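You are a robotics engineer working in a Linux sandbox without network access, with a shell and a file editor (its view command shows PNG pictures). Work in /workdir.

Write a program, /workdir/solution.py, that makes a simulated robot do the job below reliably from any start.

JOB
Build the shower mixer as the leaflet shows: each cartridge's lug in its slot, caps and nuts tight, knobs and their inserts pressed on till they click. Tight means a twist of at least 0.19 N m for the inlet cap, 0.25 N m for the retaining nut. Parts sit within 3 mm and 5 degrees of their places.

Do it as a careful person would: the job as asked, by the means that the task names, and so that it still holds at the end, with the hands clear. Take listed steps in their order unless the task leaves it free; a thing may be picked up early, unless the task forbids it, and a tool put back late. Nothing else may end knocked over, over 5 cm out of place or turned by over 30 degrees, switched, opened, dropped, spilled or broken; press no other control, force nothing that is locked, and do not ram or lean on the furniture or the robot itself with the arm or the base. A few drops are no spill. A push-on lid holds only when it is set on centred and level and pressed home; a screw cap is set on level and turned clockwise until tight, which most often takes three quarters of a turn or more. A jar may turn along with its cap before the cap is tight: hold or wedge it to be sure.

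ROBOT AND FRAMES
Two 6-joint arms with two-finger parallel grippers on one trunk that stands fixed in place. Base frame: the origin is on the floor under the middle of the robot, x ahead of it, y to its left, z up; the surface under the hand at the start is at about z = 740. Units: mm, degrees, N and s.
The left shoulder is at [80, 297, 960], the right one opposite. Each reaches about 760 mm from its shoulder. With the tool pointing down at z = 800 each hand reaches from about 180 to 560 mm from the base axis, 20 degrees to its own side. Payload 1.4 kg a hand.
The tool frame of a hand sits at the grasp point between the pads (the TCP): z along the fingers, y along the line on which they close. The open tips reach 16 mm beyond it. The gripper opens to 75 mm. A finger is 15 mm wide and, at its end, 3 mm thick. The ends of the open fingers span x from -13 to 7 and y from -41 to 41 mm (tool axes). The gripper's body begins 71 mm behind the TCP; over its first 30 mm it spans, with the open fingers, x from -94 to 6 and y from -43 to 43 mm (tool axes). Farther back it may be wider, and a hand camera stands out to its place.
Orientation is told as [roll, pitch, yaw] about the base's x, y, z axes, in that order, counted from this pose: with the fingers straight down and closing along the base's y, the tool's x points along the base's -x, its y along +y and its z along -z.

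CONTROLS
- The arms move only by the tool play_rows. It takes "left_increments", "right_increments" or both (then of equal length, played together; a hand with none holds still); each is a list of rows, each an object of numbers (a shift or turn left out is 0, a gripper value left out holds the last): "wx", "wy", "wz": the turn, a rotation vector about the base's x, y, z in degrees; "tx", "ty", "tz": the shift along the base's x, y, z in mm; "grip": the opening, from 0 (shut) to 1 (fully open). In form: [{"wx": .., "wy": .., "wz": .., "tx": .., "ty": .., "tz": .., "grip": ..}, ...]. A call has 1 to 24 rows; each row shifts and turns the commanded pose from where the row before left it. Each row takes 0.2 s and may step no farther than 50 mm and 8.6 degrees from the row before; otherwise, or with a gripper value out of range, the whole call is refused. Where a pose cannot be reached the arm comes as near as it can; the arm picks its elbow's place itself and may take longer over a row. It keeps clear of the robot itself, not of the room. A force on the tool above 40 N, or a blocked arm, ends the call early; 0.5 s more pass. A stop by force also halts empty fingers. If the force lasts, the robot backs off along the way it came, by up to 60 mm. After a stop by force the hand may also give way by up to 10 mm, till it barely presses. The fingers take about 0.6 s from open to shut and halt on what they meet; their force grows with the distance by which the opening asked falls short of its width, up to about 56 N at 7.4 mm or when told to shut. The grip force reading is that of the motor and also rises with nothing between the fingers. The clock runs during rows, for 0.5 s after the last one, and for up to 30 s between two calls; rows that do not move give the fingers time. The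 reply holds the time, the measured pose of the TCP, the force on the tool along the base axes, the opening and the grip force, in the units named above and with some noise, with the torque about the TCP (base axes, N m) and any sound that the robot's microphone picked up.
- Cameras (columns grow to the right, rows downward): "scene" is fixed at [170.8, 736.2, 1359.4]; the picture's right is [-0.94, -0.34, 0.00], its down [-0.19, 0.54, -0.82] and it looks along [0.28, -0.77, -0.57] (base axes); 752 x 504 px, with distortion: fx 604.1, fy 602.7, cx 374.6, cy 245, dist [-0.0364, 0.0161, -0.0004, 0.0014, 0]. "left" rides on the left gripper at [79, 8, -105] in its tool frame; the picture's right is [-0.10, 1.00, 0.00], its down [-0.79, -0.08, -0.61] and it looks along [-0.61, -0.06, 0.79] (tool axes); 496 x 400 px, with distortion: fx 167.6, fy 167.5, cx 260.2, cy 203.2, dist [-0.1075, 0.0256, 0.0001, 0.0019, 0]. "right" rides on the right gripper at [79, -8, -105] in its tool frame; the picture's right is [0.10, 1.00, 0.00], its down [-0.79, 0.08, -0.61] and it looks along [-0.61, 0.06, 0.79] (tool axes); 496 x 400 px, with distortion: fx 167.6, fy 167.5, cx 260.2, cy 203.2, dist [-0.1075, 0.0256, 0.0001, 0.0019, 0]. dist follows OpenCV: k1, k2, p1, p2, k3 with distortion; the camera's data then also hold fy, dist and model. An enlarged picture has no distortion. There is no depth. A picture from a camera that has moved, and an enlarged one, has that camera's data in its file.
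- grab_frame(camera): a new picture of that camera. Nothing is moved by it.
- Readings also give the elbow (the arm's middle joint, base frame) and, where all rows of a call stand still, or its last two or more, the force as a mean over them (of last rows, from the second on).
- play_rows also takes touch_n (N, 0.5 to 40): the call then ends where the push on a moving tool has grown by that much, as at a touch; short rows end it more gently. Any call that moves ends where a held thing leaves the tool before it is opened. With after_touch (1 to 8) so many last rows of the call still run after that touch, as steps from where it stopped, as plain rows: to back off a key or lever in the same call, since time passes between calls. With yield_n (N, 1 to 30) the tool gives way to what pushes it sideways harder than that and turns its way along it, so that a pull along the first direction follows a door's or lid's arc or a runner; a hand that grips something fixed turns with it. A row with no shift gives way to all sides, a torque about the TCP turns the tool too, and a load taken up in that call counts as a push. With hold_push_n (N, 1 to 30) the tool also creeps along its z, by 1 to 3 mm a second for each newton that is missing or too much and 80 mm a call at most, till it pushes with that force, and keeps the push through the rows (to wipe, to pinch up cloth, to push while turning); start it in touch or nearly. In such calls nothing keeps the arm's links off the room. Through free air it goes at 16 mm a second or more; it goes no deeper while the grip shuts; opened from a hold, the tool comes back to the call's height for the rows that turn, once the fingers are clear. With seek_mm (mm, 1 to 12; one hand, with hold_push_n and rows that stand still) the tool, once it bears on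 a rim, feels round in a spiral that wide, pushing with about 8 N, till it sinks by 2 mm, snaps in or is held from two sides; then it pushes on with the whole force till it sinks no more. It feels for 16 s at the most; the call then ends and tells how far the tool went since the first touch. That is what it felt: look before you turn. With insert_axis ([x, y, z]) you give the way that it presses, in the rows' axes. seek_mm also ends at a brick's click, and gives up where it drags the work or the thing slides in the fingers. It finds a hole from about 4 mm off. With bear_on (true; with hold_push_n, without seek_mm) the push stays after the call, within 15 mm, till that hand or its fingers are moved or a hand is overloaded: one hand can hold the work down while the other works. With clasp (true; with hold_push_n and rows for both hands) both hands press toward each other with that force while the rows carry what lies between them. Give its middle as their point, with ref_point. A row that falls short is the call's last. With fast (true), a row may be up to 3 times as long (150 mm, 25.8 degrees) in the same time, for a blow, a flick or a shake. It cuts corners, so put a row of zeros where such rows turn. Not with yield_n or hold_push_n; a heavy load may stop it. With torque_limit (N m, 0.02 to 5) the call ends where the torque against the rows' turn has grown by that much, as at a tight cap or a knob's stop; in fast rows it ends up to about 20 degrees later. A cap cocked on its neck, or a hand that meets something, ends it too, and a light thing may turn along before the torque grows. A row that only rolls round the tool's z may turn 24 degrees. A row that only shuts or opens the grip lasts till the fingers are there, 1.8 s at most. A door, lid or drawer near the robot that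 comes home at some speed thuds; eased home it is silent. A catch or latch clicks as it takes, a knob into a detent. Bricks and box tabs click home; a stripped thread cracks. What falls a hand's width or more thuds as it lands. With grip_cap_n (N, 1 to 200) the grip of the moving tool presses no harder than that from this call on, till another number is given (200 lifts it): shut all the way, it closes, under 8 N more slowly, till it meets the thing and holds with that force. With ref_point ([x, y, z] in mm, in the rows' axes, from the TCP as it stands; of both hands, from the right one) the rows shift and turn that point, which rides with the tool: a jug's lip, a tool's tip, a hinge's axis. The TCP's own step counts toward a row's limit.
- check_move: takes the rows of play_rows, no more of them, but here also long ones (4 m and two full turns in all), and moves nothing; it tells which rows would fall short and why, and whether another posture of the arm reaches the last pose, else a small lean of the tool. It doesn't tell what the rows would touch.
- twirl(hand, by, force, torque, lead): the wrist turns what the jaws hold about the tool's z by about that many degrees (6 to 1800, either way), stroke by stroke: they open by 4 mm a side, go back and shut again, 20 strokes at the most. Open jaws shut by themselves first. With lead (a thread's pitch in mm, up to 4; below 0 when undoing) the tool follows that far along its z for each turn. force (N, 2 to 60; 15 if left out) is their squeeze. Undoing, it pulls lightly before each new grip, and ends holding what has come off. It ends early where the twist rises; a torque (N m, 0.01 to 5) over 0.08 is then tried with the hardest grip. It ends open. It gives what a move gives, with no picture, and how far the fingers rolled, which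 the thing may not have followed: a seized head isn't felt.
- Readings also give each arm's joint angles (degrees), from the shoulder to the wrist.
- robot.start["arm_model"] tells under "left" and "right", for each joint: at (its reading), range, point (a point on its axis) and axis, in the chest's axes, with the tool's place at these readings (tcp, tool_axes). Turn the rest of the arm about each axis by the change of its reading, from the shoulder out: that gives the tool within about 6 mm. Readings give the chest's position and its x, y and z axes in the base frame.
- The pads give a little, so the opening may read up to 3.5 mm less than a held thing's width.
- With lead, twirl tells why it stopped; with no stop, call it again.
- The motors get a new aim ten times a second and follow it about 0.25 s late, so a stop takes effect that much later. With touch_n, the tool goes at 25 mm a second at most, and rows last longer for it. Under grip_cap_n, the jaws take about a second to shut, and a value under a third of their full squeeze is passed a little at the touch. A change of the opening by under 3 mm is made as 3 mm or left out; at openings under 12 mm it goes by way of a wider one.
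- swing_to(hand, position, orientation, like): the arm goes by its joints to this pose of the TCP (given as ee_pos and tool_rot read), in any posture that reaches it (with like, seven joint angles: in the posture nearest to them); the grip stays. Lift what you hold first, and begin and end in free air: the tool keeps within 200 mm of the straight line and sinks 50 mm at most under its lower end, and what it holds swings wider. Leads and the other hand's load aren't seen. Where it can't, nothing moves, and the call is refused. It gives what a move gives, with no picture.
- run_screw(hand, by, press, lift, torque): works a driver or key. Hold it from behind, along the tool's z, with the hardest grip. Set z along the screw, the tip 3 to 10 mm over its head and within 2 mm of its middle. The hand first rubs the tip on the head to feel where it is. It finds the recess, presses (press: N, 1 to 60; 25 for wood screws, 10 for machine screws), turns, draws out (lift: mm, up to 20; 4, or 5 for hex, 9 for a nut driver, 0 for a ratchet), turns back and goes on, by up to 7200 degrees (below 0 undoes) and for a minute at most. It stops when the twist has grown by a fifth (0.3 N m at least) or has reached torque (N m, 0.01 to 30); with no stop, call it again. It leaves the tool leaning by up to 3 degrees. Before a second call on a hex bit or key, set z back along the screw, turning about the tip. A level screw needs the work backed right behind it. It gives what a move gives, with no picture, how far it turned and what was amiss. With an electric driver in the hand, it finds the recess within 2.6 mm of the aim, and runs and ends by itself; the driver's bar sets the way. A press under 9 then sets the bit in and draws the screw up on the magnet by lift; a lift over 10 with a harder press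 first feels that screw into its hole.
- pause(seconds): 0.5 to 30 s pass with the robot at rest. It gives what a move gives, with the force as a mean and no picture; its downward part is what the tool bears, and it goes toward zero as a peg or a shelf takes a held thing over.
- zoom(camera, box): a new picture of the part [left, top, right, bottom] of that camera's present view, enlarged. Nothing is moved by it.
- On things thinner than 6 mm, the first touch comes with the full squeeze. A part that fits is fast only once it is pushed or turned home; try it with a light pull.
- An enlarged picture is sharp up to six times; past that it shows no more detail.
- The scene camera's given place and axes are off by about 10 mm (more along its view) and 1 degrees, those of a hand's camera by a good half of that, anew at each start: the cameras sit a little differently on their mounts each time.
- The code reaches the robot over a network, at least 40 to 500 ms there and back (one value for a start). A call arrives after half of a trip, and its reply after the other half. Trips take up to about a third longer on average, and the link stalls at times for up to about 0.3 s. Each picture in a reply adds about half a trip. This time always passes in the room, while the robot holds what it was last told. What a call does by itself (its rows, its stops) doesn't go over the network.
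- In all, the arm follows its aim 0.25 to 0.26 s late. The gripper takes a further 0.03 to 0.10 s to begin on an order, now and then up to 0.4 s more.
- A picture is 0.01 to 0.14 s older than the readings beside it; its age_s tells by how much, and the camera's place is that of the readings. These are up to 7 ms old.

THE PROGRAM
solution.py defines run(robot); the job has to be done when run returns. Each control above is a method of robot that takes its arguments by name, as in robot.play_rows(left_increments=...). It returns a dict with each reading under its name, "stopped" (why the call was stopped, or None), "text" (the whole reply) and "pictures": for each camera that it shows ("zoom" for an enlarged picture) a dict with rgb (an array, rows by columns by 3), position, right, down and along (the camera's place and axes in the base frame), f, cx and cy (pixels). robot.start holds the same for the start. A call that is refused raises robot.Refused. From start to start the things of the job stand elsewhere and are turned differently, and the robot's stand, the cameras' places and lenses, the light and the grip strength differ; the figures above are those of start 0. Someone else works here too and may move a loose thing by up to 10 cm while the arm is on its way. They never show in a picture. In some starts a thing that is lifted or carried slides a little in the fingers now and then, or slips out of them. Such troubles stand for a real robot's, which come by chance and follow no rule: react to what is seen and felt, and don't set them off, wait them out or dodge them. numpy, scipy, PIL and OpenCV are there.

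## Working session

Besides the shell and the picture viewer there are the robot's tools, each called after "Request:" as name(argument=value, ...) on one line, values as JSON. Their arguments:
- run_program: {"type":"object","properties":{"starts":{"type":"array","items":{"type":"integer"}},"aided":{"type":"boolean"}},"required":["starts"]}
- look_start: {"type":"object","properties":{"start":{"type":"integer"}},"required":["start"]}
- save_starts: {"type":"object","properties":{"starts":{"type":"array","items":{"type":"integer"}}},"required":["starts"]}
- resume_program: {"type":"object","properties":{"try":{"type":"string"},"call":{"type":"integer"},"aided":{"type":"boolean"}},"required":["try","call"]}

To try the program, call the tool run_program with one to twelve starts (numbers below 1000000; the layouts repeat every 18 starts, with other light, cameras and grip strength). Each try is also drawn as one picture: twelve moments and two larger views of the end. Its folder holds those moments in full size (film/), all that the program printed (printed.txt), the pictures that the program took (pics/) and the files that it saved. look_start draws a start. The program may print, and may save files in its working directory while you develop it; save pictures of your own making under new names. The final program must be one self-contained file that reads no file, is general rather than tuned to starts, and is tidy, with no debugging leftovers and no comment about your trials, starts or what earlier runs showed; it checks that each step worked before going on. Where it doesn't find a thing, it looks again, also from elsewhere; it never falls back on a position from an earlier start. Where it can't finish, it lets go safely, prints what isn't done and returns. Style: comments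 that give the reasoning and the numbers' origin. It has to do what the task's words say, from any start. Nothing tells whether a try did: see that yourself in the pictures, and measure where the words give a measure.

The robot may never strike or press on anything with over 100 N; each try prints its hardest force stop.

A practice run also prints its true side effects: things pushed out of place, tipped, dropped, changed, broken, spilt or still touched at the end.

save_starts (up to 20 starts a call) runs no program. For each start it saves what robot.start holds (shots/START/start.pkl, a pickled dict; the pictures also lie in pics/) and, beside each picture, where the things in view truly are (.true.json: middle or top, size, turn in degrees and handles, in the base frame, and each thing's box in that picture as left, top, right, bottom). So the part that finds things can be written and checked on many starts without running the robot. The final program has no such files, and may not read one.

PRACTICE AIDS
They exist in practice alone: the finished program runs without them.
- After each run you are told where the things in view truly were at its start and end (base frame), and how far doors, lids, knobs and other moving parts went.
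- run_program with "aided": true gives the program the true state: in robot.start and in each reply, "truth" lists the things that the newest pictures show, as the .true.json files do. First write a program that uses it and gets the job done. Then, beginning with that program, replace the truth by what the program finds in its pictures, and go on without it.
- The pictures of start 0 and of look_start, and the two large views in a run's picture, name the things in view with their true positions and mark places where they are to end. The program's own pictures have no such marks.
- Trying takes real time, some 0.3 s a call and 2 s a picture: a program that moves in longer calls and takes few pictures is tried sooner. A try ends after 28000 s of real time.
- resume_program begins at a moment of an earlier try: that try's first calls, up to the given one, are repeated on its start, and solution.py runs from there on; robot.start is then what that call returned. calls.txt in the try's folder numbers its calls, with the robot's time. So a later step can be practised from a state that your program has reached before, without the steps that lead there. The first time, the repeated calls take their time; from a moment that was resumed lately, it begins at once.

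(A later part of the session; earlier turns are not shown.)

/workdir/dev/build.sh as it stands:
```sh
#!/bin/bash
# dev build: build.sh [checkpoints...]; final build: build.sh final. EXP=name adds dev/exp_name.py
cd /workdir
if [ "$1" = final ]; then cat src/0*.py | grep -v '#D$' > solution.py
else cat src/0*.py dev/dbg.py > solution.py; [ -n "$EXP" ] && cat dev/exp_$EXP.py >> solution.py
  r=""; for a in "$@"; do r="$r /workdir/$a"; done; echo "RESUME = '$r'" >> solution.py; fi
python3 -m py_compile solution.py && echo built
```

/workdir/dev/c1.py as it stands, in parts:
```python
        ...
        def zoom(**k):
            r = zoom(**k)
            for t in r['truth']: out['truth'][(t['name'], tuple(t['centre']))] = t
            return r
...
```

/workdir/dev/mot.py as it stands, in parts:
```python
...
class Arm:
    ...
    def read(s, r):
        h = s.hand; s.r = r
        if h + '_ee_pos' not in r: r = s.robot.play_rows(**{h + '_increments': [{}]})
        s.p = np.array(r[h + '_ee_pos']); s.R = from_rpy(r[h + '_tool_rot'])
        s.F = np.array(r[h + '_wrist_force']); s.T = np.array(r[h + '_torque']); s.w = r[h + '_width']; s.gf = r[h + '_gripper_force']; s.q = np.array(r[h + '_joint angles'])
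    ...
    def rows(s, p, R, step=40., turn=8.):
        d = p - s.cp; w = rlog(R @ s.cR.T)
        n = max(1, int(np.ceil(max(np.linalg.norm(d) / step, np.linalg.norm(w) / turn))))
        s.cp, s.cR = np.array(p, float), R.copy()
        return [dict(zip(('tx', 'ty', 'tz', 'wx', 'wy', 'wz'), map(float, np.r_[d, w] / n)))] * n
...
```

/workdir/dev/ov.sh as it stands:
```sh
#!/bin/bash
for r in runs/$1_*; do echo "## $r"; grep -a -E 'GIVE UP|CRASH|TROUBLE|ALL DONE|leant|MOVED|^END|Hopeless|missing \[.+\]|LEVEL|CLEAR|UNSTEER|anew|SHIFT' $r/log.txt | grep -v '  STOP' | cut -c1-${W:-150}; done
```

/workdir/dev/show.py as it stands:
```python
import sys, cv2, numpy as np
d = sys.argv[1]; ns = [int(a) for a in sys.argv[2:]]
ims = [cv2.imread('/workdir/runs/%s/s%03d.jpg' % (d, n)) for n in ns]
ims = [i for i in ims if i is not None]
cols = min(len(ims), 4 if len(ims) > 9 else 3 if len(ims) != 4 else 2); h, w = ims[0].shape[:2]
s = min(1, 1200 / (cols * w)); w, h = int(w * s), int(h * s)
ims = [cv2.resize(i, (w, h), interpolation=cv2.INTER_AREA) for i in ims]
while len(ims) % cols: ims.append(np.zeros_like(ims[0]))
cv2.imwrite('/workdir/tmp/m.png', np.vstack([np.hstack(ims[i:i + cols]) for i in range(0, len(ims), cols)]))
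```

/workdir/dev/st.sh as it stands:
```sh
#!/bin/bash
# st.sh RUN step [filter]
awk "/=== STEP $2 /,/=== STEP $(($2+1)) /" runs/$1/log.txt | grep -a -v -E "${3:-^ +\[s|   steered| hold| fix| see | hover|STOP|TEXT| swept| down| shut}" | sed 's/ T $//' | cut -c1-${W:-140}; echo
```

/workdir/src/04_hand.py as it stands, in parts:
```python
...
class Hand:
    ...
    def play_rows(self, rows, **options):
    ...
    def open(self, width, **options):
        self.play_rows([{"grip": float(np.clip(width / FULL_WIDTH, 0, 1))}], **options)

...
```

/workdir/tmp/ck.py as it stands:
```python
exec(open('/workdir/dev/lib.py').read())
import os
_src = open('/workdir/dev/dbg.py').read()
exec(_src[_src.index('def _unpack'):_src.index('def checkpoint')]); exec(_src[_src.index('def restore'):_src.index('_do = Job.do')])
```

Request:
run_program(starts=[54,55,58,59,61,65,74])

```text
start 54: the program ran to its end; ended at 2703 s after 1374 calls; force stops 0; side effects: none; picture: runs/080_start54/film.png
truly, at the start (base frame, mm): check valve middle [393.0, 251.0, 748.0], turned -77.0 degrees; inlet filter middle [314.0, 142.0, 747.0], turned 10.0 degrees; check valve middle [501.0, -183.0, 748.0], turned 107.0 degrees; inlet filter middle [382.0, -52.0, 747.0], turned -11.0 degrees; thermostatic cartridge middle [360.0, 203.0, 780.0], turned -5.0 degrees; trim sleeve middle [585.0, 321.0, 761.0], turned -146.0 degrees; diverter cartridge middle [639.0, 24.0, 774.0], turned 0.0 degrees; trim sleeve middle [640.0, -227.0, 761.0], turned -32.0 degrees; temperature stop ring middle [632.0, 219.0, 745.0], turned 90.0 degrees; face plate middle [450.0, 52.0, 744.0], turned 90.0 degrees; inlet cap middle [353.0, -111.0, 750.0], turned -145.0 degrees; inlet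 cap middle [370.0, -6.0, 750.0], turned -165.0 degrees; retaining nut middle [566.0, 241.0, 746.0], turned -91.0 degrees; temperature knob middle [469.0, 274.0, 756.0], turned 125.0 degrees; knob insert middle [370.0, 306.0, 748.0], turned 172.0 degrees; retaining nut middle [344.0, -197.0, 746.0], turned 71.0 degrees
truly, at the end (base frame, mm): check valve middle [570.0, 134.0, 774.0], turned -61.0 degrees; inlet filter middle [570.0, 133.0, 788.0], turned 14.0 degrees; check valve middle [570.0, -54.0, 774.0], turned 118.0 degrees; inlet filter middle [570.0, -54.0, 788.0], turned -8.0 degrees; thermostatic cartridge middle [568.0, 77.0, 806.0], turned -89.0 degrees; trim sleeve middle [571.0, 77.0, 809.0], turned 139.0 degrees; trim sleeve middle [571.0, 3.0, 809.0], turned -6.0 degrees; temperature stop ring middle [570.0, 78.0, 816.0], turned 72.0 degrees; face plate middle [571.0, 40.0, 818.0], turned 89.0 degrees; inlet cap middle [570.0, -54.0, 799.0], turned -153.0 degrees; inlet cap middle [570.0, 134.0, 799.0], turned -136.0 degrees; retaining nut middle [570.0, 77.0, 804.0], turned -115.0 degrees; temperature knob middle [569.0, 77.0, 847.0], turned 91.0 degrees; knob insert middle [569.0, 77.0, 864.0], turned 152.0 degrees; retaining nut middle [570.0, 3.0, 804.0], turned 84.0 degrees; flow knob middle [569.0, 3.0, 844.0], turned 56.0 degrees

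start 55: the program ran to its end; ended at 1990 s after 1264 calls; force stops 0; side effects: none; picture: runs/080_start55/film.png
truly, at the start (base frame, mm): check valve middle [587.0, -49.0, 748.0], turned -37.0 degrees; inlet filter middle [295.0, 68.0, 747.0], turned -144.0 degrees; check valve middle [505.0, 279.0, 748.0], turned -19.0 degrees; inlet filter middle [358.0, 154.0, 747.0], turned 105.0 degrees; thermostatic cartridge middle [617.0, 290.0, 780.0], turned 101.0 degrees; trim sleeve middle [322.0, 253.0, 761.0], turned -141.0 degrees; diverter cartridge middle [349.0, -132.0, 774.0], turned 76.0 degrees; trim sleeve middle [418.0, -178.0, 761.0], turned -86.0 degrees; temperature stop ring middle [316.0, 4.0, 745.0], turned -165.0 degrees; face plate middle [417.0, 5.0, 744.0], turned -90.0 degrees; inlet cap middle [368.0, -267.0, 750.0], turned -32.0 degrees; inlet cap middle [326.0, -67.0, 750.0], turned 88.0 degrees; retaining nut middle [592.0, 228.0, 746.0], turned 86.0 degrees; temperature knob middle [446.0, 242.0, 756.0], turned 83.0 degrees; knob insert middle [357.0, 114.0, 748.0], turned 2.0 degrees; retaining nut middle [440.0, -240.0, 746.0], turned 85.0 degrees
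truly, at the end (base frame, mm): inlet filter middle [520.0, -104.0, 788.0], turned 165.0 degrees; inlet filter middle [520.0, 83.0, 788.0], turned 75.0 degrees; trim sleeve middle [520.0, 27.0, 809.0], turned -172.0 degrees; diverter cartridge middle [518.0, -47.0, 812.0], turned -88.0 degrees; trim sleeve middle [520.0, -46.0, 809.0], turned -75.0 degrees; temperature stop ring middle [519.0, 28.0, 816.0], turned -149.0 degrees; face plate middle [521.0, -9.0, 818.0], turned -90.0 degrees; inlet cap middle [520.0, -104.0, 799.0], turned -13.0 degrees; inlet cap middle [520.0, 84.0, 799.0], turned 119.0 degrees; retaining nut middle [520.0, 27.0, 804.0], turned 61.0 degrees; temperature knob middle [520.0, 28.0, 847.0], turned 61.0 degrees; knob insert middle [520.0, 28.0, 864.0], turned 3.0 degrees; flow knob middle [520.0, -47.0, 844.0], turned 9.0 degrees; knob insert middle [520.0, -47.0, 858.0], turned -24.0 degrees; round vent middle [317.0, -422.0, 750.0], turned -90.0 degrees; inner rose plate middle [400.0, -422.0, 745.0], turned -90.0 degrees

start 58: the program ran to its end; ended at 2001 s after 1264 calls; force stops 0; side effects: none; picture: runs/080_start58/film.png
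truly, at the start (base frame, mm): check valve middle [448.0, -94.0, 748.0], turned 103.0 degrees; inlet filter middle [345.0, 154.0, 747.0], turned -66.0 degrees; check valve middle [416.0, 242.0, 748.0], turned 51.0 degrees; inlet filter middle [430.0, -199.0, 747.0], turned -176.0 degrees; thermostatic cartridge middle [640.0, 27.0, 780.0], turned -5.0 degrees; trim sleeve middle [635.0, 284.0, 761.0], turned -92.0 degrees; diverter cartridge middle [387.0, -113.0, 774.0], turned 34.0 degrees; trim sleeve middle [622.0, -227.0, 761.0], turned -150.0 degrees; temperature stop ring middle [428.0, 334.0, 745.0], turned -56.0 degrees; face plate middle [444.0, 71.0, 744.0], turned -89.0 degrees; inlet cap middle [345.0, 102.0, 750.0], turned -18.0 degrees; inlet cap middle [345.0, 274.0, 750.0], turned -26.0 degrees; retaining nut middle [493.0, 227.0, 746.0], turned 85.0 degrees; temperature knob middle [525.0, 327.0, 756.0], turned -27.0 degrees; knob insert middle [586.0, 226.0, 748.0], turned 58.0 degrees; retaining nut middle [364.0, -268.0, 746.0], turned -150.0 degrees
truly, at the end (base frame, mm): check valve middle [570.0, -54.0, 774.0], turned 103.0 degrees; inlet filter middle [570.0, 133.0, 788.0], turned -67.0 degrees; check valve middle [570.0, 134.0, 774.0], turned 40.0 degrees; inlet filter middle [570.0, -55.0, 788.0], turned -169.0 degrees; thermostatic cartridge middle [568.0, 77.0, 806.0], turned -89.0 degrees; trim sleeve middle [571.0, 77.0, 809.0], turned -113.0 degrees; diverter cartridge middle [568.0, 3.0, 812.0], turned -88.0 degrees; trim sleeve middle [570.0, 3.0, 809.0], turned -114.0 degrees; face plate middle [570.0, 39.0, 818.0], turned -91.0 degrees; inlet cap middle [570.0, -54.0, 799.0], turned -49.0 degrees; inlet cap middle [570.0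, 134.0, 799.0], turned -36.0 degrees; retaining nut middle [570.0, 77.0, 804.0], turned 67.0 degrees; temperature knob middle [570.0, 77.0, 847.0], turned -74.0 degrees; knob insert middle [570.0, 77.0, 864.0], turned 42.0 degrees; retaining nut middle [570.0, 3.0, 804.0], turned -120.0 degrees; flow knob middle [570.0, 3.0, 844.0], turned 142.0 degrees

start 59: the program ran to its end; ended at 2167 s after 1395 calls; force stops 1, the hardest at 40 N; side effects: none; picture: runs/080_start59/film.png
truly, at the start (base frame, mm): check valve middle [512.0, 193.0, 748.0], turned 2.0 degrees; inlet filter middle [416.0, -331.0, 747.0], turned 8.0 degrees; check valve middle [547.0, 122.0, 748.0], turned -6.0 degrees; inlet filter middle [331.0, -43.0, 747.0], turned 118.0 degrees; thermostatic cartridge middle [482.0, 48.0, 780.0], turned -83.0 degrees; trim sleeve middle [687.0, 232.0, 761.0], turned 107.0 degrees; diverter cartridge middle [362.0, -207.0, 774.0], turned -5.0 degrees; trim sleeve middle [524.0, -334.0, 761.0], turned 15.0 degrees; temperature stop ring middle [407.0, 207.0, 745.0], turned -89.0 degrees; face plate middle [441.0, -131.0, 744.0], turned -85.0 degrees; inlet cap middle [643.0, -52.0, 750.0], turned 114.0 degrees; inlet cap middle [638.0, -122.0, 750.0], turned -128.0 degrees; retaining nut middle [612.0, 100.0, 746.0], turned 157.0 degrees; temperature knob middle [475.0, 126.0, 756.0], turned -43.0 degrees; knob insert middle [614.0, 192.0, 748.0], turned 120.0 degrees; retaining nut middle [629.0, -267.0, 746.0], turned 112.0 degrees
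truly, at the end (base frame, mm): check valve middle [570.0, 34.0, 774.0], turned -12.0 degrees; inlet filter middle [569.0, -154.0, 788.0], turned 38.0 degrees; check valve middle [570.0, -154.0, 774.0], turned -21.0 degrees; inlet filter middle [570.0, 34.0, 788.0], turned 142.0 degrees; thermostatic cartridge middle [569.0, -23.0, 806.0], turned -91.0 degrees; trim sleeve middle [571.0, -23.0, 809.0], turned 56.0 degrees; diverter cartridge middle [568.0, -97.0, 812.0], turned -90.0 degrees; trim sleeve middle [571.0, -96.0, 809.0], turned 41.0 degrees; temperature stop ring middle [569.0, -23.0, 816.0], turned -106.0 degrees; face plate middle [571.0, -59.0, 818.0], turned -90.0 degrees; inlet cap middle [570.0, 34.0, 799.0], turned 141.0 degrees; inlet cap middle [570.0, -154.0, 799.0], turned -107.0 degrees; retaining nut middle [570.0, -23.0, 804.0], turned 171.0 degrees; temperature knob middle [570.0, -23.0, 847.0], turned -61.0 degrees; knob insert middle [570.0, -23.0, 864.0], turned 98.0 degrees; retaining nut middle [570.0, -97.0, 804.0], turned 130.0 degrees

start 61: the program ran to its end; ended at 2619 s after 1651 calls; force stops 0; side effects: shower filter0 on the floor; picture: runs/080_start61/film.png
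truly, at the start (base frame, mm): check valve middle [307.0, 104.0, 748.0], turned 169.0 degrees; inlet filter middle [267.0, -23.0, 747.0], turned -123.0 degrees; check valve middle [491.0, 198.0, 748.0], turned 50.0 degrees; inlet filter middle [589.0, -147.0, 747.0], turned 56.0 degrees; thermostatic cartridge middle [388.0, 207.0, 780.0], turned -49.0 degrees; trim sleeve middle [317.0, 200.0, 761.0], turned -169.0 degrees; diverter cartridge middle [423.0, -130.0, 774.0], turned -119.0 degrees; trim sleeve middle [360.0, -318.0, 761.0], turned -3.0 degrees; temperature stop ring middle [470.0, 142.0, 745.0], turned 33.0 degrees; face plate middle [392.0, 40.0, 744.0], turned -92.0 degrees; inlet cap middle [541.0, -189.0, 750.0], turned 109.0 degrees; inlet cap middle [354.0, -124.0, 750.0], turned 120.0 degrees; retaining nut middle [661.0, 276.0, 746.0], turned 89.0 degrees; temperature knob middle [573.0, 227.0, 756.0], turned 154.0 degrees; knob insert middle [454.0, 249.0, 748.0], turned -106.0 degrees; retaining nut middle [406.0, -195.0, 746.0], turned 169.0 degrees
truly, at the end (base frame, mm): check valve middle [520.0, -104.0, 774.0], turned 164.0 degrees; inlet filter middle [128.0, 481.0, 8.0], turned 60.0 degrees; check valve middle [520.0, 84.0, 774.0], turned 73.0 degrees; thermostatic cartridge middle [518.0, 27.0, 806.0], turned -88.0 degrees; trim sleeve middle [519.0, 27.0, 809.0], turned -174.0 degrees; diverter cartridge middle [518.0, -47.0, 812.0], turned -91.0 degrees; trim sleeve middle [520.0, -47.0, 809.0], turned 30.0 degrees; temperature stop ring middle [519.0, 28.0, 816.0], turned 59.0 degrees; face plate middle [519.0, -11.0, 818.0], turned -90.0 degrees; inlet cap middle [520.0, -104.0, 799.0], turned 125.0 degrees; inlet cap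 middle [520.0, 84.0, 799.0], turned 151.0 degrees; retaining nut middle [520.0, 27.0, 804.0], turned 31.0 degrees; temperature knob middle [520.0, 27.0, 847.0], turned 132.0 degrees; knob insert middle [520.0, 27.0, 864.0], turned -129.0 degrees; retaining nut middle [520.0, -47.0, 804.0], turned 179.0 degrees; flow knob middle [520.0, -47.0, 844.0], turned -166.0 degrees

start 65: the program ran to its end; ended at 2298 s after 1432 calls; force stops 0; side effects: none; picture: runs/080_start65/film.png
truly, at the start (base frame, mm): check valve middle [352.0, -131.0, 748.0], turned -144.0 degrees; inlet filter middle [325.0, 230.0, 747.0], turned -57.0 degrees; check valve middle [539.0, 242.0, 748.0], turned 154.0 degrees; inlet filter middle [368.0, -227.0, 747.0], turned -9.0 degrees; thermostatic cartridge middle [429.0, 295.0, 780.0], turned -151.0 degrees; trim sleeve middle [500.0, 316.0, 761.0], turned 103.0 degrees; diverter cartridge middle [607.0, -182.0, 774.0], turned 57.0 degrees; trim sleeve middle [511.0, -150.0, 761.0], turned 89.0 degrees; temperature stop ring middle [284.0, 232.0, 745.0], turned 15.0 degrees; face plate middle [400.0, 28.0, 744.0], turned -90.0 degrees; inlet cap middle [504.0, -209.0, 750.0], turned 99.0 degrees; inlet cap middle [422.0, -216.0, 750.0], turned 123.0 degrees; retaining nut middle [484.0, 223.0, 746.0], turned -103.0 degrees; temperature knob middle [399.0, 207.0, 756.0], turned 75.0 degrees; knob insert middle [352.0, 286.0, 748.0], turned 69.0 degrees; retaining nut middle [320.0, 110.0, 746.0], turned -148.0 degrees
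truly, at the end (base frame, mm): check valve middle [520.0, -54.0, 774.0], turned -135.0 degrees; inlet filter middle [520.0, 134.0, 788.0], turned -83.0 degrees; check valve middle [521.0, 134.0, 774.0], turned 139.0 degrees; inlet filter middle [520.0, -54.0, 788.0], turned 17.0 degrees; thermostatic cartridge middle [518.0, 77.0, 806.0], turned -91.0 degrees; trim sleeve middle [521.0, 77.0, 809.0], turned 56.0 degrees; diverter cartridge middle [518.0, 3.0, 812.0], turned -86.0 degrees; trim sleeve middle [520.0, 2.0, 809.0], turned 119.0 degrees; temperature stop ring middle [520.0, 78.0, 816.0], turned -15.0 degrees; face plate middle [521.0, 39.0, 818.0], turned -90.0 degrees; inlet cap middle [520.0, 134.0, 799.0], turned 135.0 degrees; inlet cap middle [520.0, -54.0, 799.0], turned 139.0 degrees; retaining nut middle [520.0, 77.0, 804.0], turned -116.0 degrees; temperature knob middle [520.0, 77.0, 847.0], turned 65.0 degrees; knob insert middle [520.0, 77.0, 864.0], turned 47.0 degrees; retaining nut middle [520.0, 3.0, 804.0], turned -148.0 degrees

start 74: the program ran to its end; ended at 2521 s after 1370 calls; force stops 0; side effects: none; picture: runs/080_start74/film.png
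truly, at the start (base frame, mm): check valve middle [383.0, -52.0, 748.0], turned 134.0 degrees; inlet filter middle [517.0, -127.0, 747.0], turned 18.0 degrees; check valve middle [350.0, 176.0, 748.0], turned 57.0 degrees; inlet filter middle [520.0, -239.0, 747.0], turned -59.0 degrees; thermostatic cartridge middle [395.0, 220.0, 780.0], turned 21.0 degrees; trim sleeve middle [476.0, 272.0, 761.0], turned 0.0 degrees; diverter cartridge middle [637.0, -74.0, 774.0], turned 73.0 degrees; trim sleeve middle [604.0, -161.0, 761.0], turned -96.0 degrees; temperature stop ring middle [384.0, 340.0, 745.0], turned -174.0 degrees; face plate middle [453.0, 51.0, 744.0], turned -87.0 degrees; inlet cap middle [637.0, 87.0, 750.0], turned -122.0 degrees; inlet cap middle [369.0, -100.0, 750.0], turned 26.0 degrees; retaining nut middle [583.0, 232.0, 746.0], turned -156.0 degrees; temperature knob middle [336.0, 259.0, 756.0], turned -166.0 degrees; knob insert middle [394.0, 279.0, 748.0], turned 153.0 degrees; retaining nut middle [355.0, -208.0, 746.0], turned -148.0 degrees
truly, at the end (base frame, mm): check valve middle [570.0, -54.0, 774.0], turned 124.0 degrees; inlet filter middle [571.0, 134.0, 788.0], turned 52.0 degrees; check valve middle [571.0, 134.0, 774.0], turned 60.0 degrees; inlet filter middle [571.0, -54.0, 788.0], turned -38.0 degrees; thermostatic cartridge middle [568.0, 77.0, 806.0], turned -88.0 degrees; trim sleeve middle [570.0, 77.0, 809.0], turned -20.0 degrees; diverter cartridge middle [568.0, 3.0, 812.0], turned -90.0 degrees; trim sleeve middle [570.0, 3.0, 809.0], turned -81.0 degrees; temperature stop ring middle [570.0, 78.0, 816.0], turned 156.0 degrees; face plate middle [569.0, 40.0, 818.0], turned -90.0 degrees; inlet cap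 middle [570.0, 134.0, 799.0], turned -135.0 degrees; inlet cap middle [570.0, -54.0, 799.0], turned 16.0 degrees; retaining nut middle [570.0, 77.0, 804.0], turned -174.0 degrees; temperature knob middle [570.0, 77.0, 847.0], turned 179.0 degrees; knob insert middle [570.0, 77.0, 864.0], turned 133.0 degrees; retaining nut middle [570.0, 3.0, 805.0], turned 91.0 degrees
```

```bash
cd /workdir; W=100 dev/ov.sh 080 | grep -v -E "^SHIFT" | cut -c1-120; W=130 dev/st.sh 080_start74 9 | grep -v -E "SET|WIG|PICK"; grep -a -B3 -A3 "40\b.*N\|force on" runs/080_start59/log.txt | cut -c1-200 | head -20
```

```text
## runs/080_start54
  seen anew inlet filter 0 0.67 [-249.63, 34.67, 0.0] -0.0
MOVED
TROUBLE the trim sleeve has slipped out of the fingers T 
TROUBLE the left arm was stopped on its way T 
ALL DONE 1374 2703.0
## runs/080_start55
  seen anew inlet filter 0 0.71 [-238.01, 170.23, 0.0] 0.0
MOVED
ALL DONE 1264 1990.1
## runs/080_start58
TROUBLE the trim sleeve has slipped out of the fingers T 
ALL DONE 1264 2001.2
## runs/080_start59
TROUBLE the right arm was stopped on its way T 
TROUBLE the right arm was stopped on its way T 
ALL DONE 1395 2167.3
## runs/080_start61
  seen anew inlet filter 90 0.47 [-72.37, -117.58, 0.0] -135.85
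MOVED
CLEAR inlet filter [-72.37, -117.58, 0.0]
  seen anew inlet filter 90 0.63 [-224.44, 18.04, 0.0] 4.46
MOVED
CLEAR inlet filter [-224.44, 18.04, 0.0]
  seen anew inlet filter 90 0.53 [-144.07, 26.37, 9.0] 43.92
MOVED
  seen anew inlet filter 90 0.69 [-275.69, 124.14, 0.0] 0.15
MOVED
  seen anew inlet filter 90 0.49 [-228.81, 336.46, 0.0] -41.48
MOVED
MOVED
  seen anew inlet filter 90 0.52 [-149.86, 76.24, 9.0] 178.5
MOVED
  seen anew inlet filter 90 0.35 [-144.83, 3.26, 9.0] -73.92
MOVED
  seen anew inlet filter 90 0.47 [-79.22, -123.26, 0.0] -160.07
MOVED
CLEAR inlet filter [-79.22, -123.26, 0.0]
  seen anew inlet filter 90 0.53 [77.39, -299.11, 0.0] 72.87
MOVED
CLEAR inlet filter [77.39, -299.11, 0.0]
  seen anew inlet filter 90 0.37 [106.52, -278.58, 0.0] 133.23
MOVED
CLEAR inlet filter [106.52, -278.58, 0.0]
CLEAR inlet filter [106.52, -278.58, 0.0]
  seen anew inlet filter 90 0.59 [194.5, -312.45, 0.0] -103.67
MOVED
CLEAR inlet filter [194.5, -312.45, 0.0]
  seen anew inlet filter 90 0.49 [-244.97, -80.68, 0.0] 27.96
MOVED
CLEAR inlet filter [-244.97, -80.68, 0.0]
  seen anew inlet filter 90 0.41 [-188.53, -68.25, 0.0] 129.62
MOVED
CLEAR inlet filter [-188.53, -68.25, 0.0]
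  seen anew inlet filter 90 0.49 [-275.68, -105.81, 0.0] -0.66
MOVED
  seen anew inlet filter 0 0.48 [-195.34, -406.26, 0.0] 0.0
MOVED
TROUBLE something is in the way of the right hand T 
TROUBLE something is in the way of the right hand T 
TROUBLE something is in the way of the right hand T 
TROUBLE something is in the way of the right hand T 
GIVE UP inlet filter T 
ALL DONE 1651 2618.8
## runs/080_start65
TROUBLE the trim sleeve has slipped out of the fingers T 
found [] missing ['trim sleeve']
TROUBLE the face plate has slipped out of the fingers T 
ALL DONE 1432 2298.2
## runs/080_start74
  seen anew inlet cap 0 0.74 [-203.01, -205.41, 0.0] -0.0
MOVED
TROUBLE the retaining nut is not between the fingers T 
TROUBLE the retaining nut is not between the fingers T 
TROUBLE the retaining nut is not between the fingers T 
TROUBLE the retaining nut is not between the fingers T 
GIVE UP retaining nut T 
ALL DONE 1370 2521.1
=== STEP 9 retaining nut call 803 time 1521.1 cpu 68.11
 started [-3.62, 1.9, 63.16]
 inspect 0.75 [-0.45, -0.37, 5.77] 0.07
TURN right 44 80.07 -19.93
  stroke 98.41 98.41 [-10.67, -30.37, 68.23] [-0.01, 0.0, -0.05] stopped in row 24 (right hand)
  stroke 79.54 177.95 [-1.27, -34.21, 57.96] [0.07, -0.12, 0.08] None
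  stroke 99.11 277.06 [-2.46, -33.78, 61.68] [0.0, 0.04, 0.02] None
TROUBLE the retaining nut is not between the fingers
 inspect 0.75 [-0.16, -0.21, 4.43] 0.96
TURN right 44 80.04 -19.96
  stroke 99.31 99.31 [-3.5, -32.01, 60.12] [0.29, -0.08, -0.02] None
  too high [1.73, 1.29, 4.37]
  stroke 98.41 197.73 [-3.16, -33.29, 59.27] [-0.1, 0.07, 0.09] None
TROUBLE the retaining nut is not between the fingers
 inspect 0.75 [-0.46, -0.3, 4.01] 0.75
TURN right 44 80.02 -19.98
  stroke 99.39 99.39 [-2.14, -33.23, 58.82] [0.02, 0.0, 0.03] None
  too high [1.64, 0.64, 2.61]
  stroke 98.85 198.25 [-3.9, -33.88, 58.81] [0.06, 0.01, 0.04] None
  too high [3.33, -0.14, 5.39]
  stroke 98.82 297.07 [-2.63, -33.91, 58.62] [-0.08, 0.05, 0.07] None
  too high [0.72, -1.07, 3.01]
TROUBLE the retaining nut is not between the fingers
 inspect 0.75 [-0.53, -0.34, 2.82] 0.72
TURN right 44 79.99 -20.01
  stroke 99.02 99.02 [-2.76, -33.32, 59.04] [0.15, -0.04, 0.05] None
TROUBLE the retaining nut is not between the fingers
GIVE UP retaining nut
=== STEP 10 temperature stop ring call 976 time 1854.3 cpu 76.23

 depth 0.6 [0.0, -94.0, 43.5] T 
 fix right 0.67 1391 [-1.32, 0.02, -0.45, 0.08, 0.46, 0.08]
   steered 6 [-0.64, -0.04, -0.66] 0.81
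  STOP right stopped in row 16 (right hand): the force on the tool passed its limit at 40 N (the readings are from after the stop); the commanded pose is now the measured one [-0.1, -0.6, 3.1] [-0.02,
 nudged 9 [0.02, -0.59, 1.46] T 
 fix right 0.64 1358 [0.51, -2.33, 0.85, 0.0, 0.02, -0.21]
 depth 0.5 [0.0, -94.0, 41.5] T 
```

```bash
cd /workdir; W=170 dev/st.sh 080_start61 2 '   steered| hover' | head -24;  W=170 dev/st.sh 080_start61 3 '   steered| hover| fix' | head -30; grep -a "^TURN" runs/080_start{54,58,74}/log.txt runs/079_start{57,85,56}/log.txt | awk '{printf "%s %s %s %s %s | ", substr($1,10,7),$2,$3,int($4),int($5); if (NR%6==0) print ""}'; grep -n "def plan_turning" -A28 src/06_bench.py
```

```text
=== STEP 2 inlet filter call 145 time 207.2 cpu 29.58
PICK inlet filter [-254.37, -10.47, 0.0] left 35 -62.29 -23.93 0.98
 fix left 0.61 924 [0.15, -3.93, 1.03, 0.17, 0.08, -0.23]
 see inlet filter 0.65 [0.8, -4.51, -0.01, -0.95, -0.27, -0.05]
    [s12]
 see inlet filter 0.66 [-0.69, -0.31, -0.16, -0.93, -0.37, -0.13]
    [s13]
 down [0.86, -0.01, 1.14, -0.07, 0.35, -0.02] [-1.5, 1.3, 0.6]
   TEXT 163 heard: thud
 shut 0.0 25.3
 fix left 0.62 862 [1.43, 0.35, 1.0, 0.39, 0.41, 0.01]
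  seen anew inlet filter 90 0.47 [-72.37, -117.58, 0.0] -135.85
    [s14]
MOVED
CLEAR inlet filter [-72.37, -117.58, 0.0]
SHIFT diverter cartridge 0 [-96.19, -119.03, 0.0] right 30 0 22.93 48.03 0.03 [-210.0, 15.0, 0.0] beyond 0
 fix right 0.66 1175 [1.2, 2.7, 0.26, 0.04, -0.74, 0.23]
 see diverter cartridge 0.68 [-1.03, 0.54, 0.24, -0.43, -0.34, 0.03]
    [s15]
 see diverter cartridge 0.66 [-0.01, -0.17, 0.31, -0.17, -0.31, 0.02]
    [s16]
 down [0.01, -0.31, -0.2, -0.27, 0.51, 0.27] [0.7, 0.8, -0.4]
 shut 8.9 52.7
 hold 0.6 0.6 [-0.21, 0.03, -0.55, 0.01, -0.0, -0.0] 8.9
=== STEP 3 inlet filter call 441 time 667.8 cpu 129.22
CLEAR inlet filter [77.39, -299.11, 0.0]
SHIFT flow knob 0 [78.29, -271.15, 0.0] right 30 0 46.06 41.7 2.36 [-225.0, -60.0, 0.0] beyond 0
  gone? inlet filter 0.0 [77.39, -299.11, 0.0]
  gone? inlet filter 0.0 [77.39, -299.11, 0.0]
  gone? inlet filter 0.22 [77.39, -299.11, 0.0]
  gone? inlet filter 0.0 [77.39, -299.11, 0.0]
  seen anew inlet filter 90 0.37 [106.52, -278.58, 0.0] 133.23
    [s41]
MOVED
CLEAR inlet filter [106.52, -278.58, 0.0]
SHIFT flow knob 0 [78.29, -271.15, 0.0] right 35 0 1.06 48.68 0.43 [-225.0, -60.0, 0.0] beyond 0
 see flow knob 0.66 [-1.94, -0.13, 0.4, -0.93, 0.5, 0.04]
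    [s42]
 see flow knob 0.64 [-0.35, -0.78, 0.18, -0.17, 0.24, -0.02]
    [s43]
 down [-0.19, -0.47, -0.48, 0.14, 0.71, 0.31] [-0.3, 0.2, -0.6]
 shut 41.1 53.3
 hold 0.66 0.66 [-0.09, -0.19, 0.02, 0.07, 0.11, -0.05] 41.1
 hold 0.7 0.7 [0.07, -0.03, -0.15, 0.06, 0.11, -0.04] 41.1
 put -0.06 1.01 [0.4, -0.7, 2.8]
CLEAR inlet filter [106.52, -278.58, 0.0]
SHIFT blue knob insert 0 [67.14, -201.63, 0.0] right 30 0 8.4 54.63 0.32 [-210.0, 90.0, 0.0] beyond 0
  gone? inlet filter 0.24 [106.52, -278.58, 0.0]
  gone? inlet filter 0.2 [106.52, -278.58, 0.0]
  gone? inlet filter 0.12 [106.52, -278.58, 0.0]
  seen anew inlet filter 90 0.59 [194.5, -312.45, 0.0] -103.67
    [s44]
MOVED
CLEAR inlet filter [194.5, -312.45, 0.0]
start54 left 30 31 -68 | start54 right 30 75 -24 | start54 left 30 26 -73 | start54 right 35 80 -19 | start54 left 30 26 -73 | start54 right 35 80 -19 | 
start58 left 30 32 -67 | start58 right 30 76 -24 | start58 left 30 26 -73 | start58 right 41 80 -19 | start58 left 30 26 -73 | start58 right 38 80 -19 | 
start74 left 30 33 -66 | start74 right 35 75 -24 | start74 left 35 27 -72 | start74 right 44 80 -19 | start74 left 35 27 -72 | start74 right 44 80 -19 | 
start74 right 44 80 -19 | start74 right 44 80 -19 | start74 right 44 79 -20 | start57 left 30 33 -66 | start57 right 35 75 -24 | start57 left 35 27 -72 | 
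start57 right 44 80 -19 | start57 left 35 27 -72 | start57 right 41 80 -19 | start85 left 30 32 -67 | start85 right 30 76 -23 | start85 left 30 26 -73 | 
start85 right 38 80 -19 | start85 left 30 26 -73 | start85 right 38 80 -19 | start56 left 30 33 -66 | start56 right 35 75 -25 | start56 left 35 27 -72 | 
start56 right 47 79 -20 | start56 left 35 27 -72 | start56 right 44 79 -20 | start56 right 44 79 -20 | start56 right 44 79 -20 | 399:    def plan_turning(self, part):
400-        """The hand, its lean and the yaws that give the longest easy stroke round a part."""
401-        balls, obstacles, best = hand_balls(part.kind.opening), self.obstacles(), (-np.inf,)
402-        for lean, hand in itertools.product(LEANS, self.hands):
403-            yaws = [hand.heading(part.pose.p)] * 2
404-            for end, step in enumerate((5, -5)):
405-                for yaw in yaws[end] + step * np.arange(11):
406-                    tool = grasp_pose(part.pose.p, part.kind.hold, yaw, lean)
407-                    if self.strain(hand, tool, balls, obstacles) > 6:
408-                        break
409-                    yaws[end] = yaw
410-            merit = yaws[0] - yaws[1] - 1.5 * abs(lean - 30) + (hand is self.busy)
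411-            if yaws[0] > yaws[1] and merit > best[0]:
412-                best = (merit, hand, lean, *yaws)
413-        if len(best) == 1:
414-            raise Trouble(f"no hand has room to turn the {part.kind.name}")
415-        return best[1:]
416-
417-
```

```bash
cd /workdir; python3 - <<'EOF'
import pickle, numpy as np
f=open('runs/080_start61/trace.pkl','rb'); rows=[]
try:
    while True: rows.append(pickle.load(f))
except EOFError: pass
for n,names,k,r in rows:
    if 150<n<166 and 'left_increments' in k: print(n, [x for x in names if x[:4]!='play'][:2], len(k['left_increments']), r['time_s'], r['left_width'], r['left_ee_pos'], r['left_tool_rot'], r['left_wrist_force'])
EOF
python3 dev/show.py 080_start61 12 13 14; ls runs/080_start61/pics | grep -E "^1(5|6)[0-9]" | grep png; sed -n 258,280p src/06_bench.py; grep -n "^LEANS" src/*.py
```

```text
152 ['go', 'travel'] 11 222.8 31.8 [268.4, -12.2, 798.3] [-1.2, -34.7, -65.1] [-0.3, 0.2, 1.1]
154 ['go', 'pick'] 4 224.4 31.8 [270.1, -19.5, 777.4] [-1.5, -35.4, -64.7] [1.1, -0.5, 0.2]
156 ['inch', 'steer'] 2 225.7 31.8 [266.8, -14.1, 765.3] [-1.9, -33.5, -64.4] [-0.4, 1.0, 1.1]
157 ['inch', 'steer'] 2 226.7 31.8 [268.5, -16.2, 761.6] [-2.0, -33.2, -64.4] [-0.5, 1.0, -0.3]
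158 ['inch', 'steer'] 2 227.7 31.8 [266.8, -15.5, 761.2] [-2.4, -32.9, -64.4] [0.2, -0.5, 0.1]
159 ['inch', 'steer'] 2 228.7 31.8 [266.9, -15.4, 761.1] [-2.4, -32.9, -64.4] [-0.2, -0.4, -1.7]
160 ['inch', 'steer'] 2 229.7 31.8 [266.3, -14.2, 760.8] [-2.4, -32.6, -64.3] [0.3, -0.3, -0.2]
161 ['inch', 'steer'] 4 231.1 31.8 [266.5, -14.0, 760.6] [-2.1, -34.4, -64.5] [0.4, 0.3, -0.4]
162 ['inch', 'steer'] 2 232.1 31.8 [266.9, -14.5, 760.4] [-2.0, -34.4, -64.4] [-1.5, 1.3, 0.6]
163 ['shut', 'pick'] 1 234.1 0.0 [269.8, -17.2, 761.6] [-2.0, -34.7, -64.4] [-0.4, -0.1, 0.6]
164 ['open', 'pick'] 1 235.1 31.8 [269.4, -17.6, 761.6] [-2.0, -34.7, -64.5] [-0.2, 0.4, 0.9]
165 ['go', 'travel'] 13 238.3 31.8 [245.5, 27.5, 866.9] [-2.3, -29.4, -64.1] [0.8, -1.8, 0.6]
1502_zoom.png
1504_zoom.png
1507_zoom.png
150_zoom.png
1512_zoom.png
1515_zoom.png
1516_zoom.png
1518_zoom.png
1520_zoom.png
1529_zoom.png
152_zoom.png
1531_zoom.png
1542_zoom.png
1548_zoom.png
1557_zoom.png
1559_zoom.png
155_zoom.png
1566_zoom.png
1571_zoom.png
1572_zoom.png
1574_zoom.png
1576_zoom.png
1588_zoom.png
1590_zoom.png
1599_zoom.png
159_zoom.png
1603_zoom.png
1605_zoom.png
1611_zoom.png
1615_zoom.png
1616_zoom.png
1618_zoom.png
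161_zoom.png
1620_zoom.png
1627_zoom.png
1629_zoom.png
1643_zoom.png
1645_zoom.png
1657_zoom.png
1665_zoom.png
1668_zoom.png
1670_zoom.png
1676_zoom.png
1680_zoom.png
1681_zoom.png
1683_zoom.png
1685_zoom.png
1697_zoom.png
1699_zoom.png

    @staticmethod
    def strain(hand, tool, balls, obstacles):
        """How awkward a pose is: tight, near the end of the reach, or with the wrist twisted."""
        q = hand.angles_for(tool)
        if not hand.reaches(q):
            return np.inf
        room = min(room_for(balls, tool, obstacles),
                   room_for(balls, arm_chain(hand.side, q)[2], TRUNK))
        if room < 1.5:
            return np.inf
        return (6 * np.exp(-room / 4) + 2 * np.exp((ELBOW_STRAIGHT + 24 - q[2]) / 10)
                + (q[4] / 30) ** 2 + (q[5] / 50) ** 2)

    def best_yaw(self, hand, lean, kind, pose, obstacles, beyond):
        """The least strain with which the hand holds such a part at a pose, and at what yaw."""
        heading, balls = hand.heading(pose.p), hand_balls(kind.opening)
        if not hand.reaches(hand.angles_for(grasp_pose(pose.p, kind.hold, heading, lean, beyond))):
            return np.inf, heading
        best = (np.inf, heading)
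        for aside in ASIDE if kind.round else [wrap(2 * (yaw_of(pose) - heading)) / 2]:
            tool = grasp_pose(pose.p, kind.hold, heading + aside, lean, beyond)
            best = min(best, (self.strain(hand, tool, balls, obstacles), heading + aside))
src/06_bench.py:11:LEANS = (30, 25, 35, 20, 38, 41, 15, 44, 47, 50)    # at 50 degrees the camera is as low as the tips
```

View /workdir/tmp/m.png

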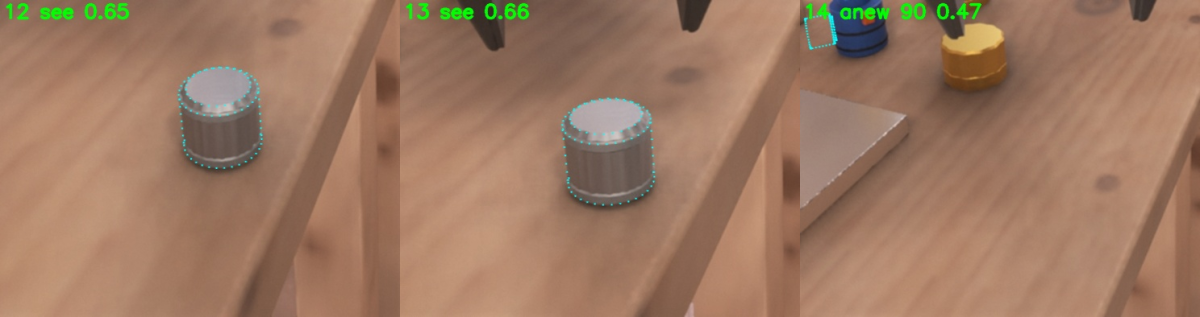

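```bash
cd /workdir; grep -E " 23[1-5]\.[0-9] s" runs/080_start61/calls.txt; cat > solution.py <<'EOF'
def run(robot):
    def show(tag, r):
        print(tag, r.get('time_s'), r.get('left_width'), r.get('left_ee_pos'), [(t['centre'], t['tilt']) for t in r.get('truth', []) if 'filter' in t['name']], [l for l in r['text'].split('\n') if 'heard' in l])
    show('start', robot.start)
    show('zoom', robot.zoom(camera='left', box=[170, 130, 350, 275]))
    for w in (22, 18.5, 15):
        show(w, robot.play_rows(left_increments=[{'grip': w / 75}], grip_cap_n=30))
        show('zoom', robot.zoom(camera='left', box=[170, 130, 350, 275]))
    show('shut', robot.play_rows(left_increments=[{'grip': 0}], grip_cap_n=30))
    show('zoom', robot.zoom(camera='left', box=[170, 130, 350, 275]))
EOF
```

```text
161 231.1 s play_rows
162 232.1 s play_rows
163 234.1 s play_rows
164 235.1 s play_rows
```

Request:
resume_program(try="080_start61", call=162, aided=true)

```text
start 61: the program ran to its end; ended at 237 s after 9 calls; force stops 0; side effects: none; picture: runs/081_start61/film.png
truly, at the start (base frame, mm): check valve middle [307.0, 104.0, 748.0], turned 169.0 degrees; inlet filter middle [267.0, -23.0, 747.0], turned -123.0 degrees; check valve middle [491.0, 198.0, 748.0], turned 50.0 degrees; inlet filter middle [589.0, -147.0, 747.0], turned 56.0 degrees; thermostatic cartridge middle [388.0, 207.0, 780.0], turned -49.0 degrees; trim sleeve middle [317.0, 200.0, 761.0], turned -169.0 degrees; diverter cartridge middle [423.0, -130.0, 774.0], turned -119.0 degrees; trim sleeve middle [360.0, -318.0, 761.0], turned -3.0 degrees; temperature stop ring middle [470.0, 142.0, 745.0], turned 33.0 degrees; face plate middle [392.0, 40.0, 744.0], turned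 -92.0 degrees; inlet cap middle [541.0, -189.0, 750.0], turned 109.0 degrees; inlet cap middle [354.0, -124.0, 750.0], turned 120.0 degrees; retaining nut middle [661.0, 276.0, 746.0], turned 89.0 degrees; temperature knob middle [573.0, 227.0, 756.0], turned 154.0 degrees; knob insert middle [454.0, 249.0, 748.0], turned -106.0 degrees; retaining nut middle [406.0, -195.0, 746.0], turned 169.0 degrees
truly, at the end (base frame, mm): check valve middle [520.0, -104.0, 774.0], turned 164.0 degrees; inlet filter middle [257.0, -2.0, 747.0], turned -140.0 degrees; check valve middle [520.0, 84.0, 774.0], turned 73.0 degrees; inlet filter middle [589.0, -147.0, 747.0], turned 56.0 degrees; thermostatic cartridge middle [388.0, 207.0, 780.0], turned -49.0 degrees; trim sleeve middle [317.0, 200.0, 761.0], turned -169.0 degrees; diverter cartridge middle [423.0, -130.0, 774.0], turned -119.0 degrees; trim sleeve middle [360.0, -318.0, 761.0], turned -3.0 degrees; temperature stop ring middle [470.0, 142.0, 745.0], turned 33.0 degrees; face plate middle [392.0, 40.0, 744.0], turned -92.0 degrees; inlet cap middle [541.0, -189.0, 750.0], turned 109.0 degrees; inlet cap middle [354.0, -124.0, 750.0], turned 120.0 degrees; retaining nut middle [661.0, 276.0, 746.0], turned 89.0 degrees; temperature knob middle [573.0, 227.0, 756.0], turned 154.0 degrees; knob insert middle [454.0, 249.0, 748.0], turned -106.0 degrees; retaining nut middle [406.0, -195.0, 746.0], turned 169.0 degrees
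start 232.1 31.8 [266.9, -14.4, 760.6] [([267.0, -23.0, 747.0], 0), ([589.0, -147.0, 747.0], 0)] []
zoom None None None [([267.0, -23.0, 747.0], 0), ([589.0, -147.0, 747.0], 0)] []
22 233.2 21.8 [269.0, -17.8, 762.3] [([267.0, -23.0, 747.0], 0), ([589.0, -147.0, 747.0], 0)] []
zoom None None None [([267.0, -23.0, 747.0], 0), ([589.0, -147.0, 747.0], 0)] []
18.5 234.1 18.9 [269.0, -17.8, 762.3] [([267.0, -23.0, 747.0], 0), ([589.0, -147.0, 747.0], 0)] []
zoom None None None [([267.0, -23.0, 747.0], 0), ([589.0, -147.0, 747.0], 0)] []
15 235.2 15.2 [269.1, -17.9, 762.3] [([266.0, -23.0, 747.0], 0), ([589.0, -147.0, 747.0], 0)] []
zoom None None None [([266.0, -23.0, 747.0], 0), ([589.0, -147.0, 747.0], 0)] []
shut 236.8 0.0 [269.4, -18.3, 762.5] [([257.0, -2.0, 747.0], 0), ([589.0, -147.0, 747.0], 0)] []
zoom None None None [([257.0, -2.0, 747.0], 0), ([589.0, -147.0, 747.0], 0)] []
```

```bash
cd /workdir; dev/build.sh; r=$(ls -d runs/0* | tail -1); echo $r; cat $r/printed.txt | cut -c1-200; python3 - <<EOF
import cv2, glob, numpy as np
fs=sorted(glob.glob('$r/pics/*zoom.png'), key=lambda f:int(f.split('/')[-1].split('_')[0]))[-5:]
ims=[cv2.resize(cv2.rotate(cv2.imread(f),cv2.ROTATE_180),(400,322)) for f in fs]; ims.append(ims[0]*0)
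cv2.imwrite('tmp/m.png',np.vstack([np.hstack(ims[:3]),np.hstack(ims[3:6])]))
EOF
```

```text
built
runs/081_start61
start 232.1 31.8 [266.9, -14.4, 760.6] [([267.0, -23.0, 747.0], 0), ([589.0, -147.0, 747.0], 0)] []
zoom None None None [([267.0, -23.0, 747.0], 0), ([589.0, -147.0, 747.0], 0)] []
22 233.2 21.8 [269.0, -17.8, 762.3] [([267.0, -23.0, 747.0], 0), ([589.0, -147.0, 747.0], 0)] []
zoom None None None [([267.0, -23.0, 747.0], 0), ([589.0, -147.0, 747.0], 0)] []
18.5 234.1 18.9 [269.0, -17.8, 762.3] [([267.0, -23.0, 747.0], 0), ([589.0, -147.0, 747.0], 0)] []
zoom None None None [([267.0, -23.0, 747.0], 0), ([589.0, -147.0, 747.0], 0)] []
15 235.2 15.2 [269.1, -17.9, 762.3] [([266.0, -23.0, 747.0], 0), ([589.0, -147.0, 747.0], 0)] []
zoom None None None [([266.0, -23.0, 747.0], 0), ([589.0, -147.0, 747.0], 0)] []
shut 236.8 0.0 [269.4, -18.3, 762.5] [([257.0, -2.0, 747.0], 0), ([589.0, -147.0, 747.0], 0)] []
zoom None None None [([257.0, -2.0, 747.0], 0), ([589.0, -147.0, 747.0], 0)] []
```

View /workdir/tmp/m.png

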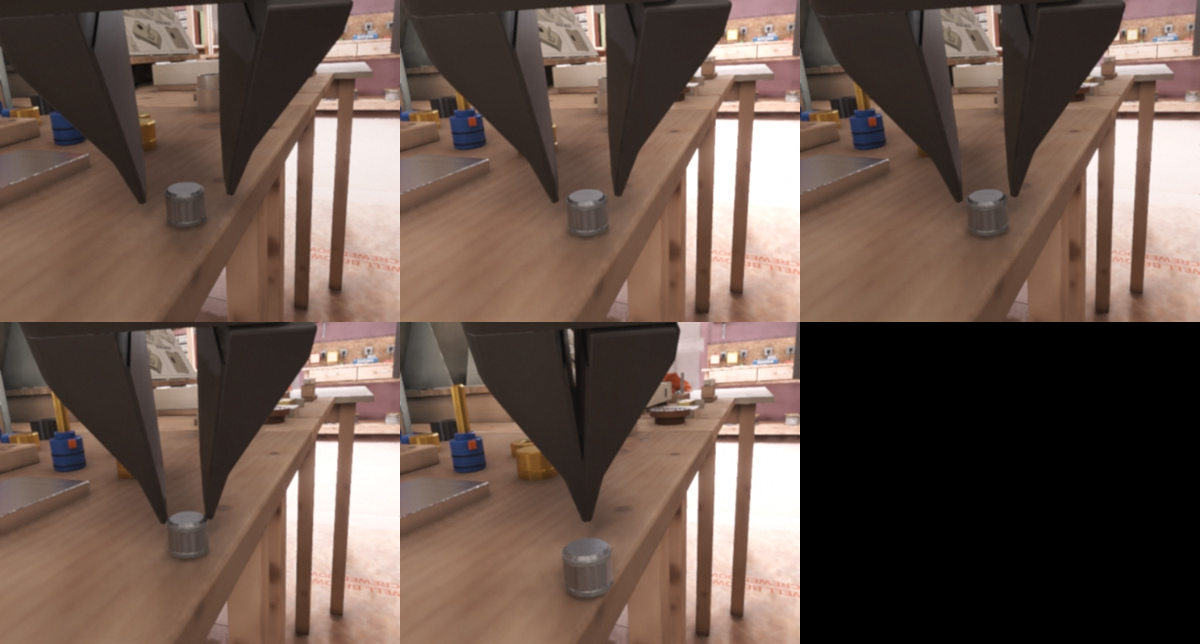

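```bash
cd /workdir; cat > tmp/t93.py <<'EOF'
exec(open('/workdir/tmp/ck.py').read())
np.set_printoptions(precision=2,suppress=True,linewidth=200)
out=[]
for r in sorted(glob.glob('runs/069_*')+glob.glob('runs/07[129]_*')+glob.glob('runs/080_*')):
    f=open(r+'/trace.pkl','rb'); rows=[]
    try:
        while True: rows.append(pickle.load(f))
    except EOFError: pass
    for (n0,nm0,k0,a),(n,names,k,b) in zip(rows,rows[1:]):
        if 'shut' in names and 'pick' in names:
            s='left' if 'left_increments' in k else 'right'
            d=np.array(b[s+'_ee_pos'])-a[s+'_ee_pos']; yaw=np.radians(a[s+'_tool_rot'][2]); o=np.array([np.cos(yaw),np.sin(yaw),0])
            dq=np.array(b[s+'_joint angles'])-a[s+'_joint angles']
            out.append((d@o,d[2],b[s+'_width'],np.hypot(a[s+'_ee_pos'][0]-80,abs(a[s+'_ee_pos'][1])-297),*dq[[1,3,4]]))
            if d@o>2.5: print(r,n,np.array(out[-1]))
A=np.array(out); print(len(A))
for i,nm in enumerate(('out','up')): print(nm,np.percentile(A[:,i],[0,1,5,25,50,75,95,99,100]))
EOF
python3 tmp/t93.py | tail -32
```

```text
runs/069_start24 102 [  2.65   1.    14.9  373.88   0.1   -0.3   -0.2 ]
runs/069_start28 1460 [  3.25   5.3   24.2  449.9    0.    -1.     0.4 ]
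runs/071_start48 62 [  4.09   1.2   15.   472.33   0.2   -0.6   -0.1 ]
runs/071_start48 163 [  2.79   0.5   14.3  373.68   0.3   -0.5    0.  ]
runs/071_start49 194 [  3.1    0.2   14.3  342.82   0.4   -0.6    0.  ]
runs/072_start38 160 [  2.67   1.3   14.2  474.14   0.2   -0.5   -0.1 ]
runs/072_start67 67 [  2.88   0.9   14.8  367.39   0.2   -0.5    0.  ]
runs/079_start85 591 [  3.05   1.6    9.1  279.14   0.2   -0.5    0.  ]
runs/080_start55 105 [  3.18   1.3   15.2  566.85   0.2   -0.5   -0.3 ]
runs/080_start58 794 [  3.13   1.    37.3  281.29   0.2   -0.5    0.1 ]
runs/080_start61 163 [  3.69   1.2    0.   338.73   0.3   -0.8    0.2 ]
runs/080_start74 105 [  2.59   1.4   14.8  383.05   0.    -0.3    0.  ]
689
out [-2.63 -1.58 -0.95 -0.11  0.03  0.3   1.73  2.9   4.09]
up [-5.7  -1.6  -0.8  -0.1   0.    0.2   0.96  1.7   5.3 ]
```

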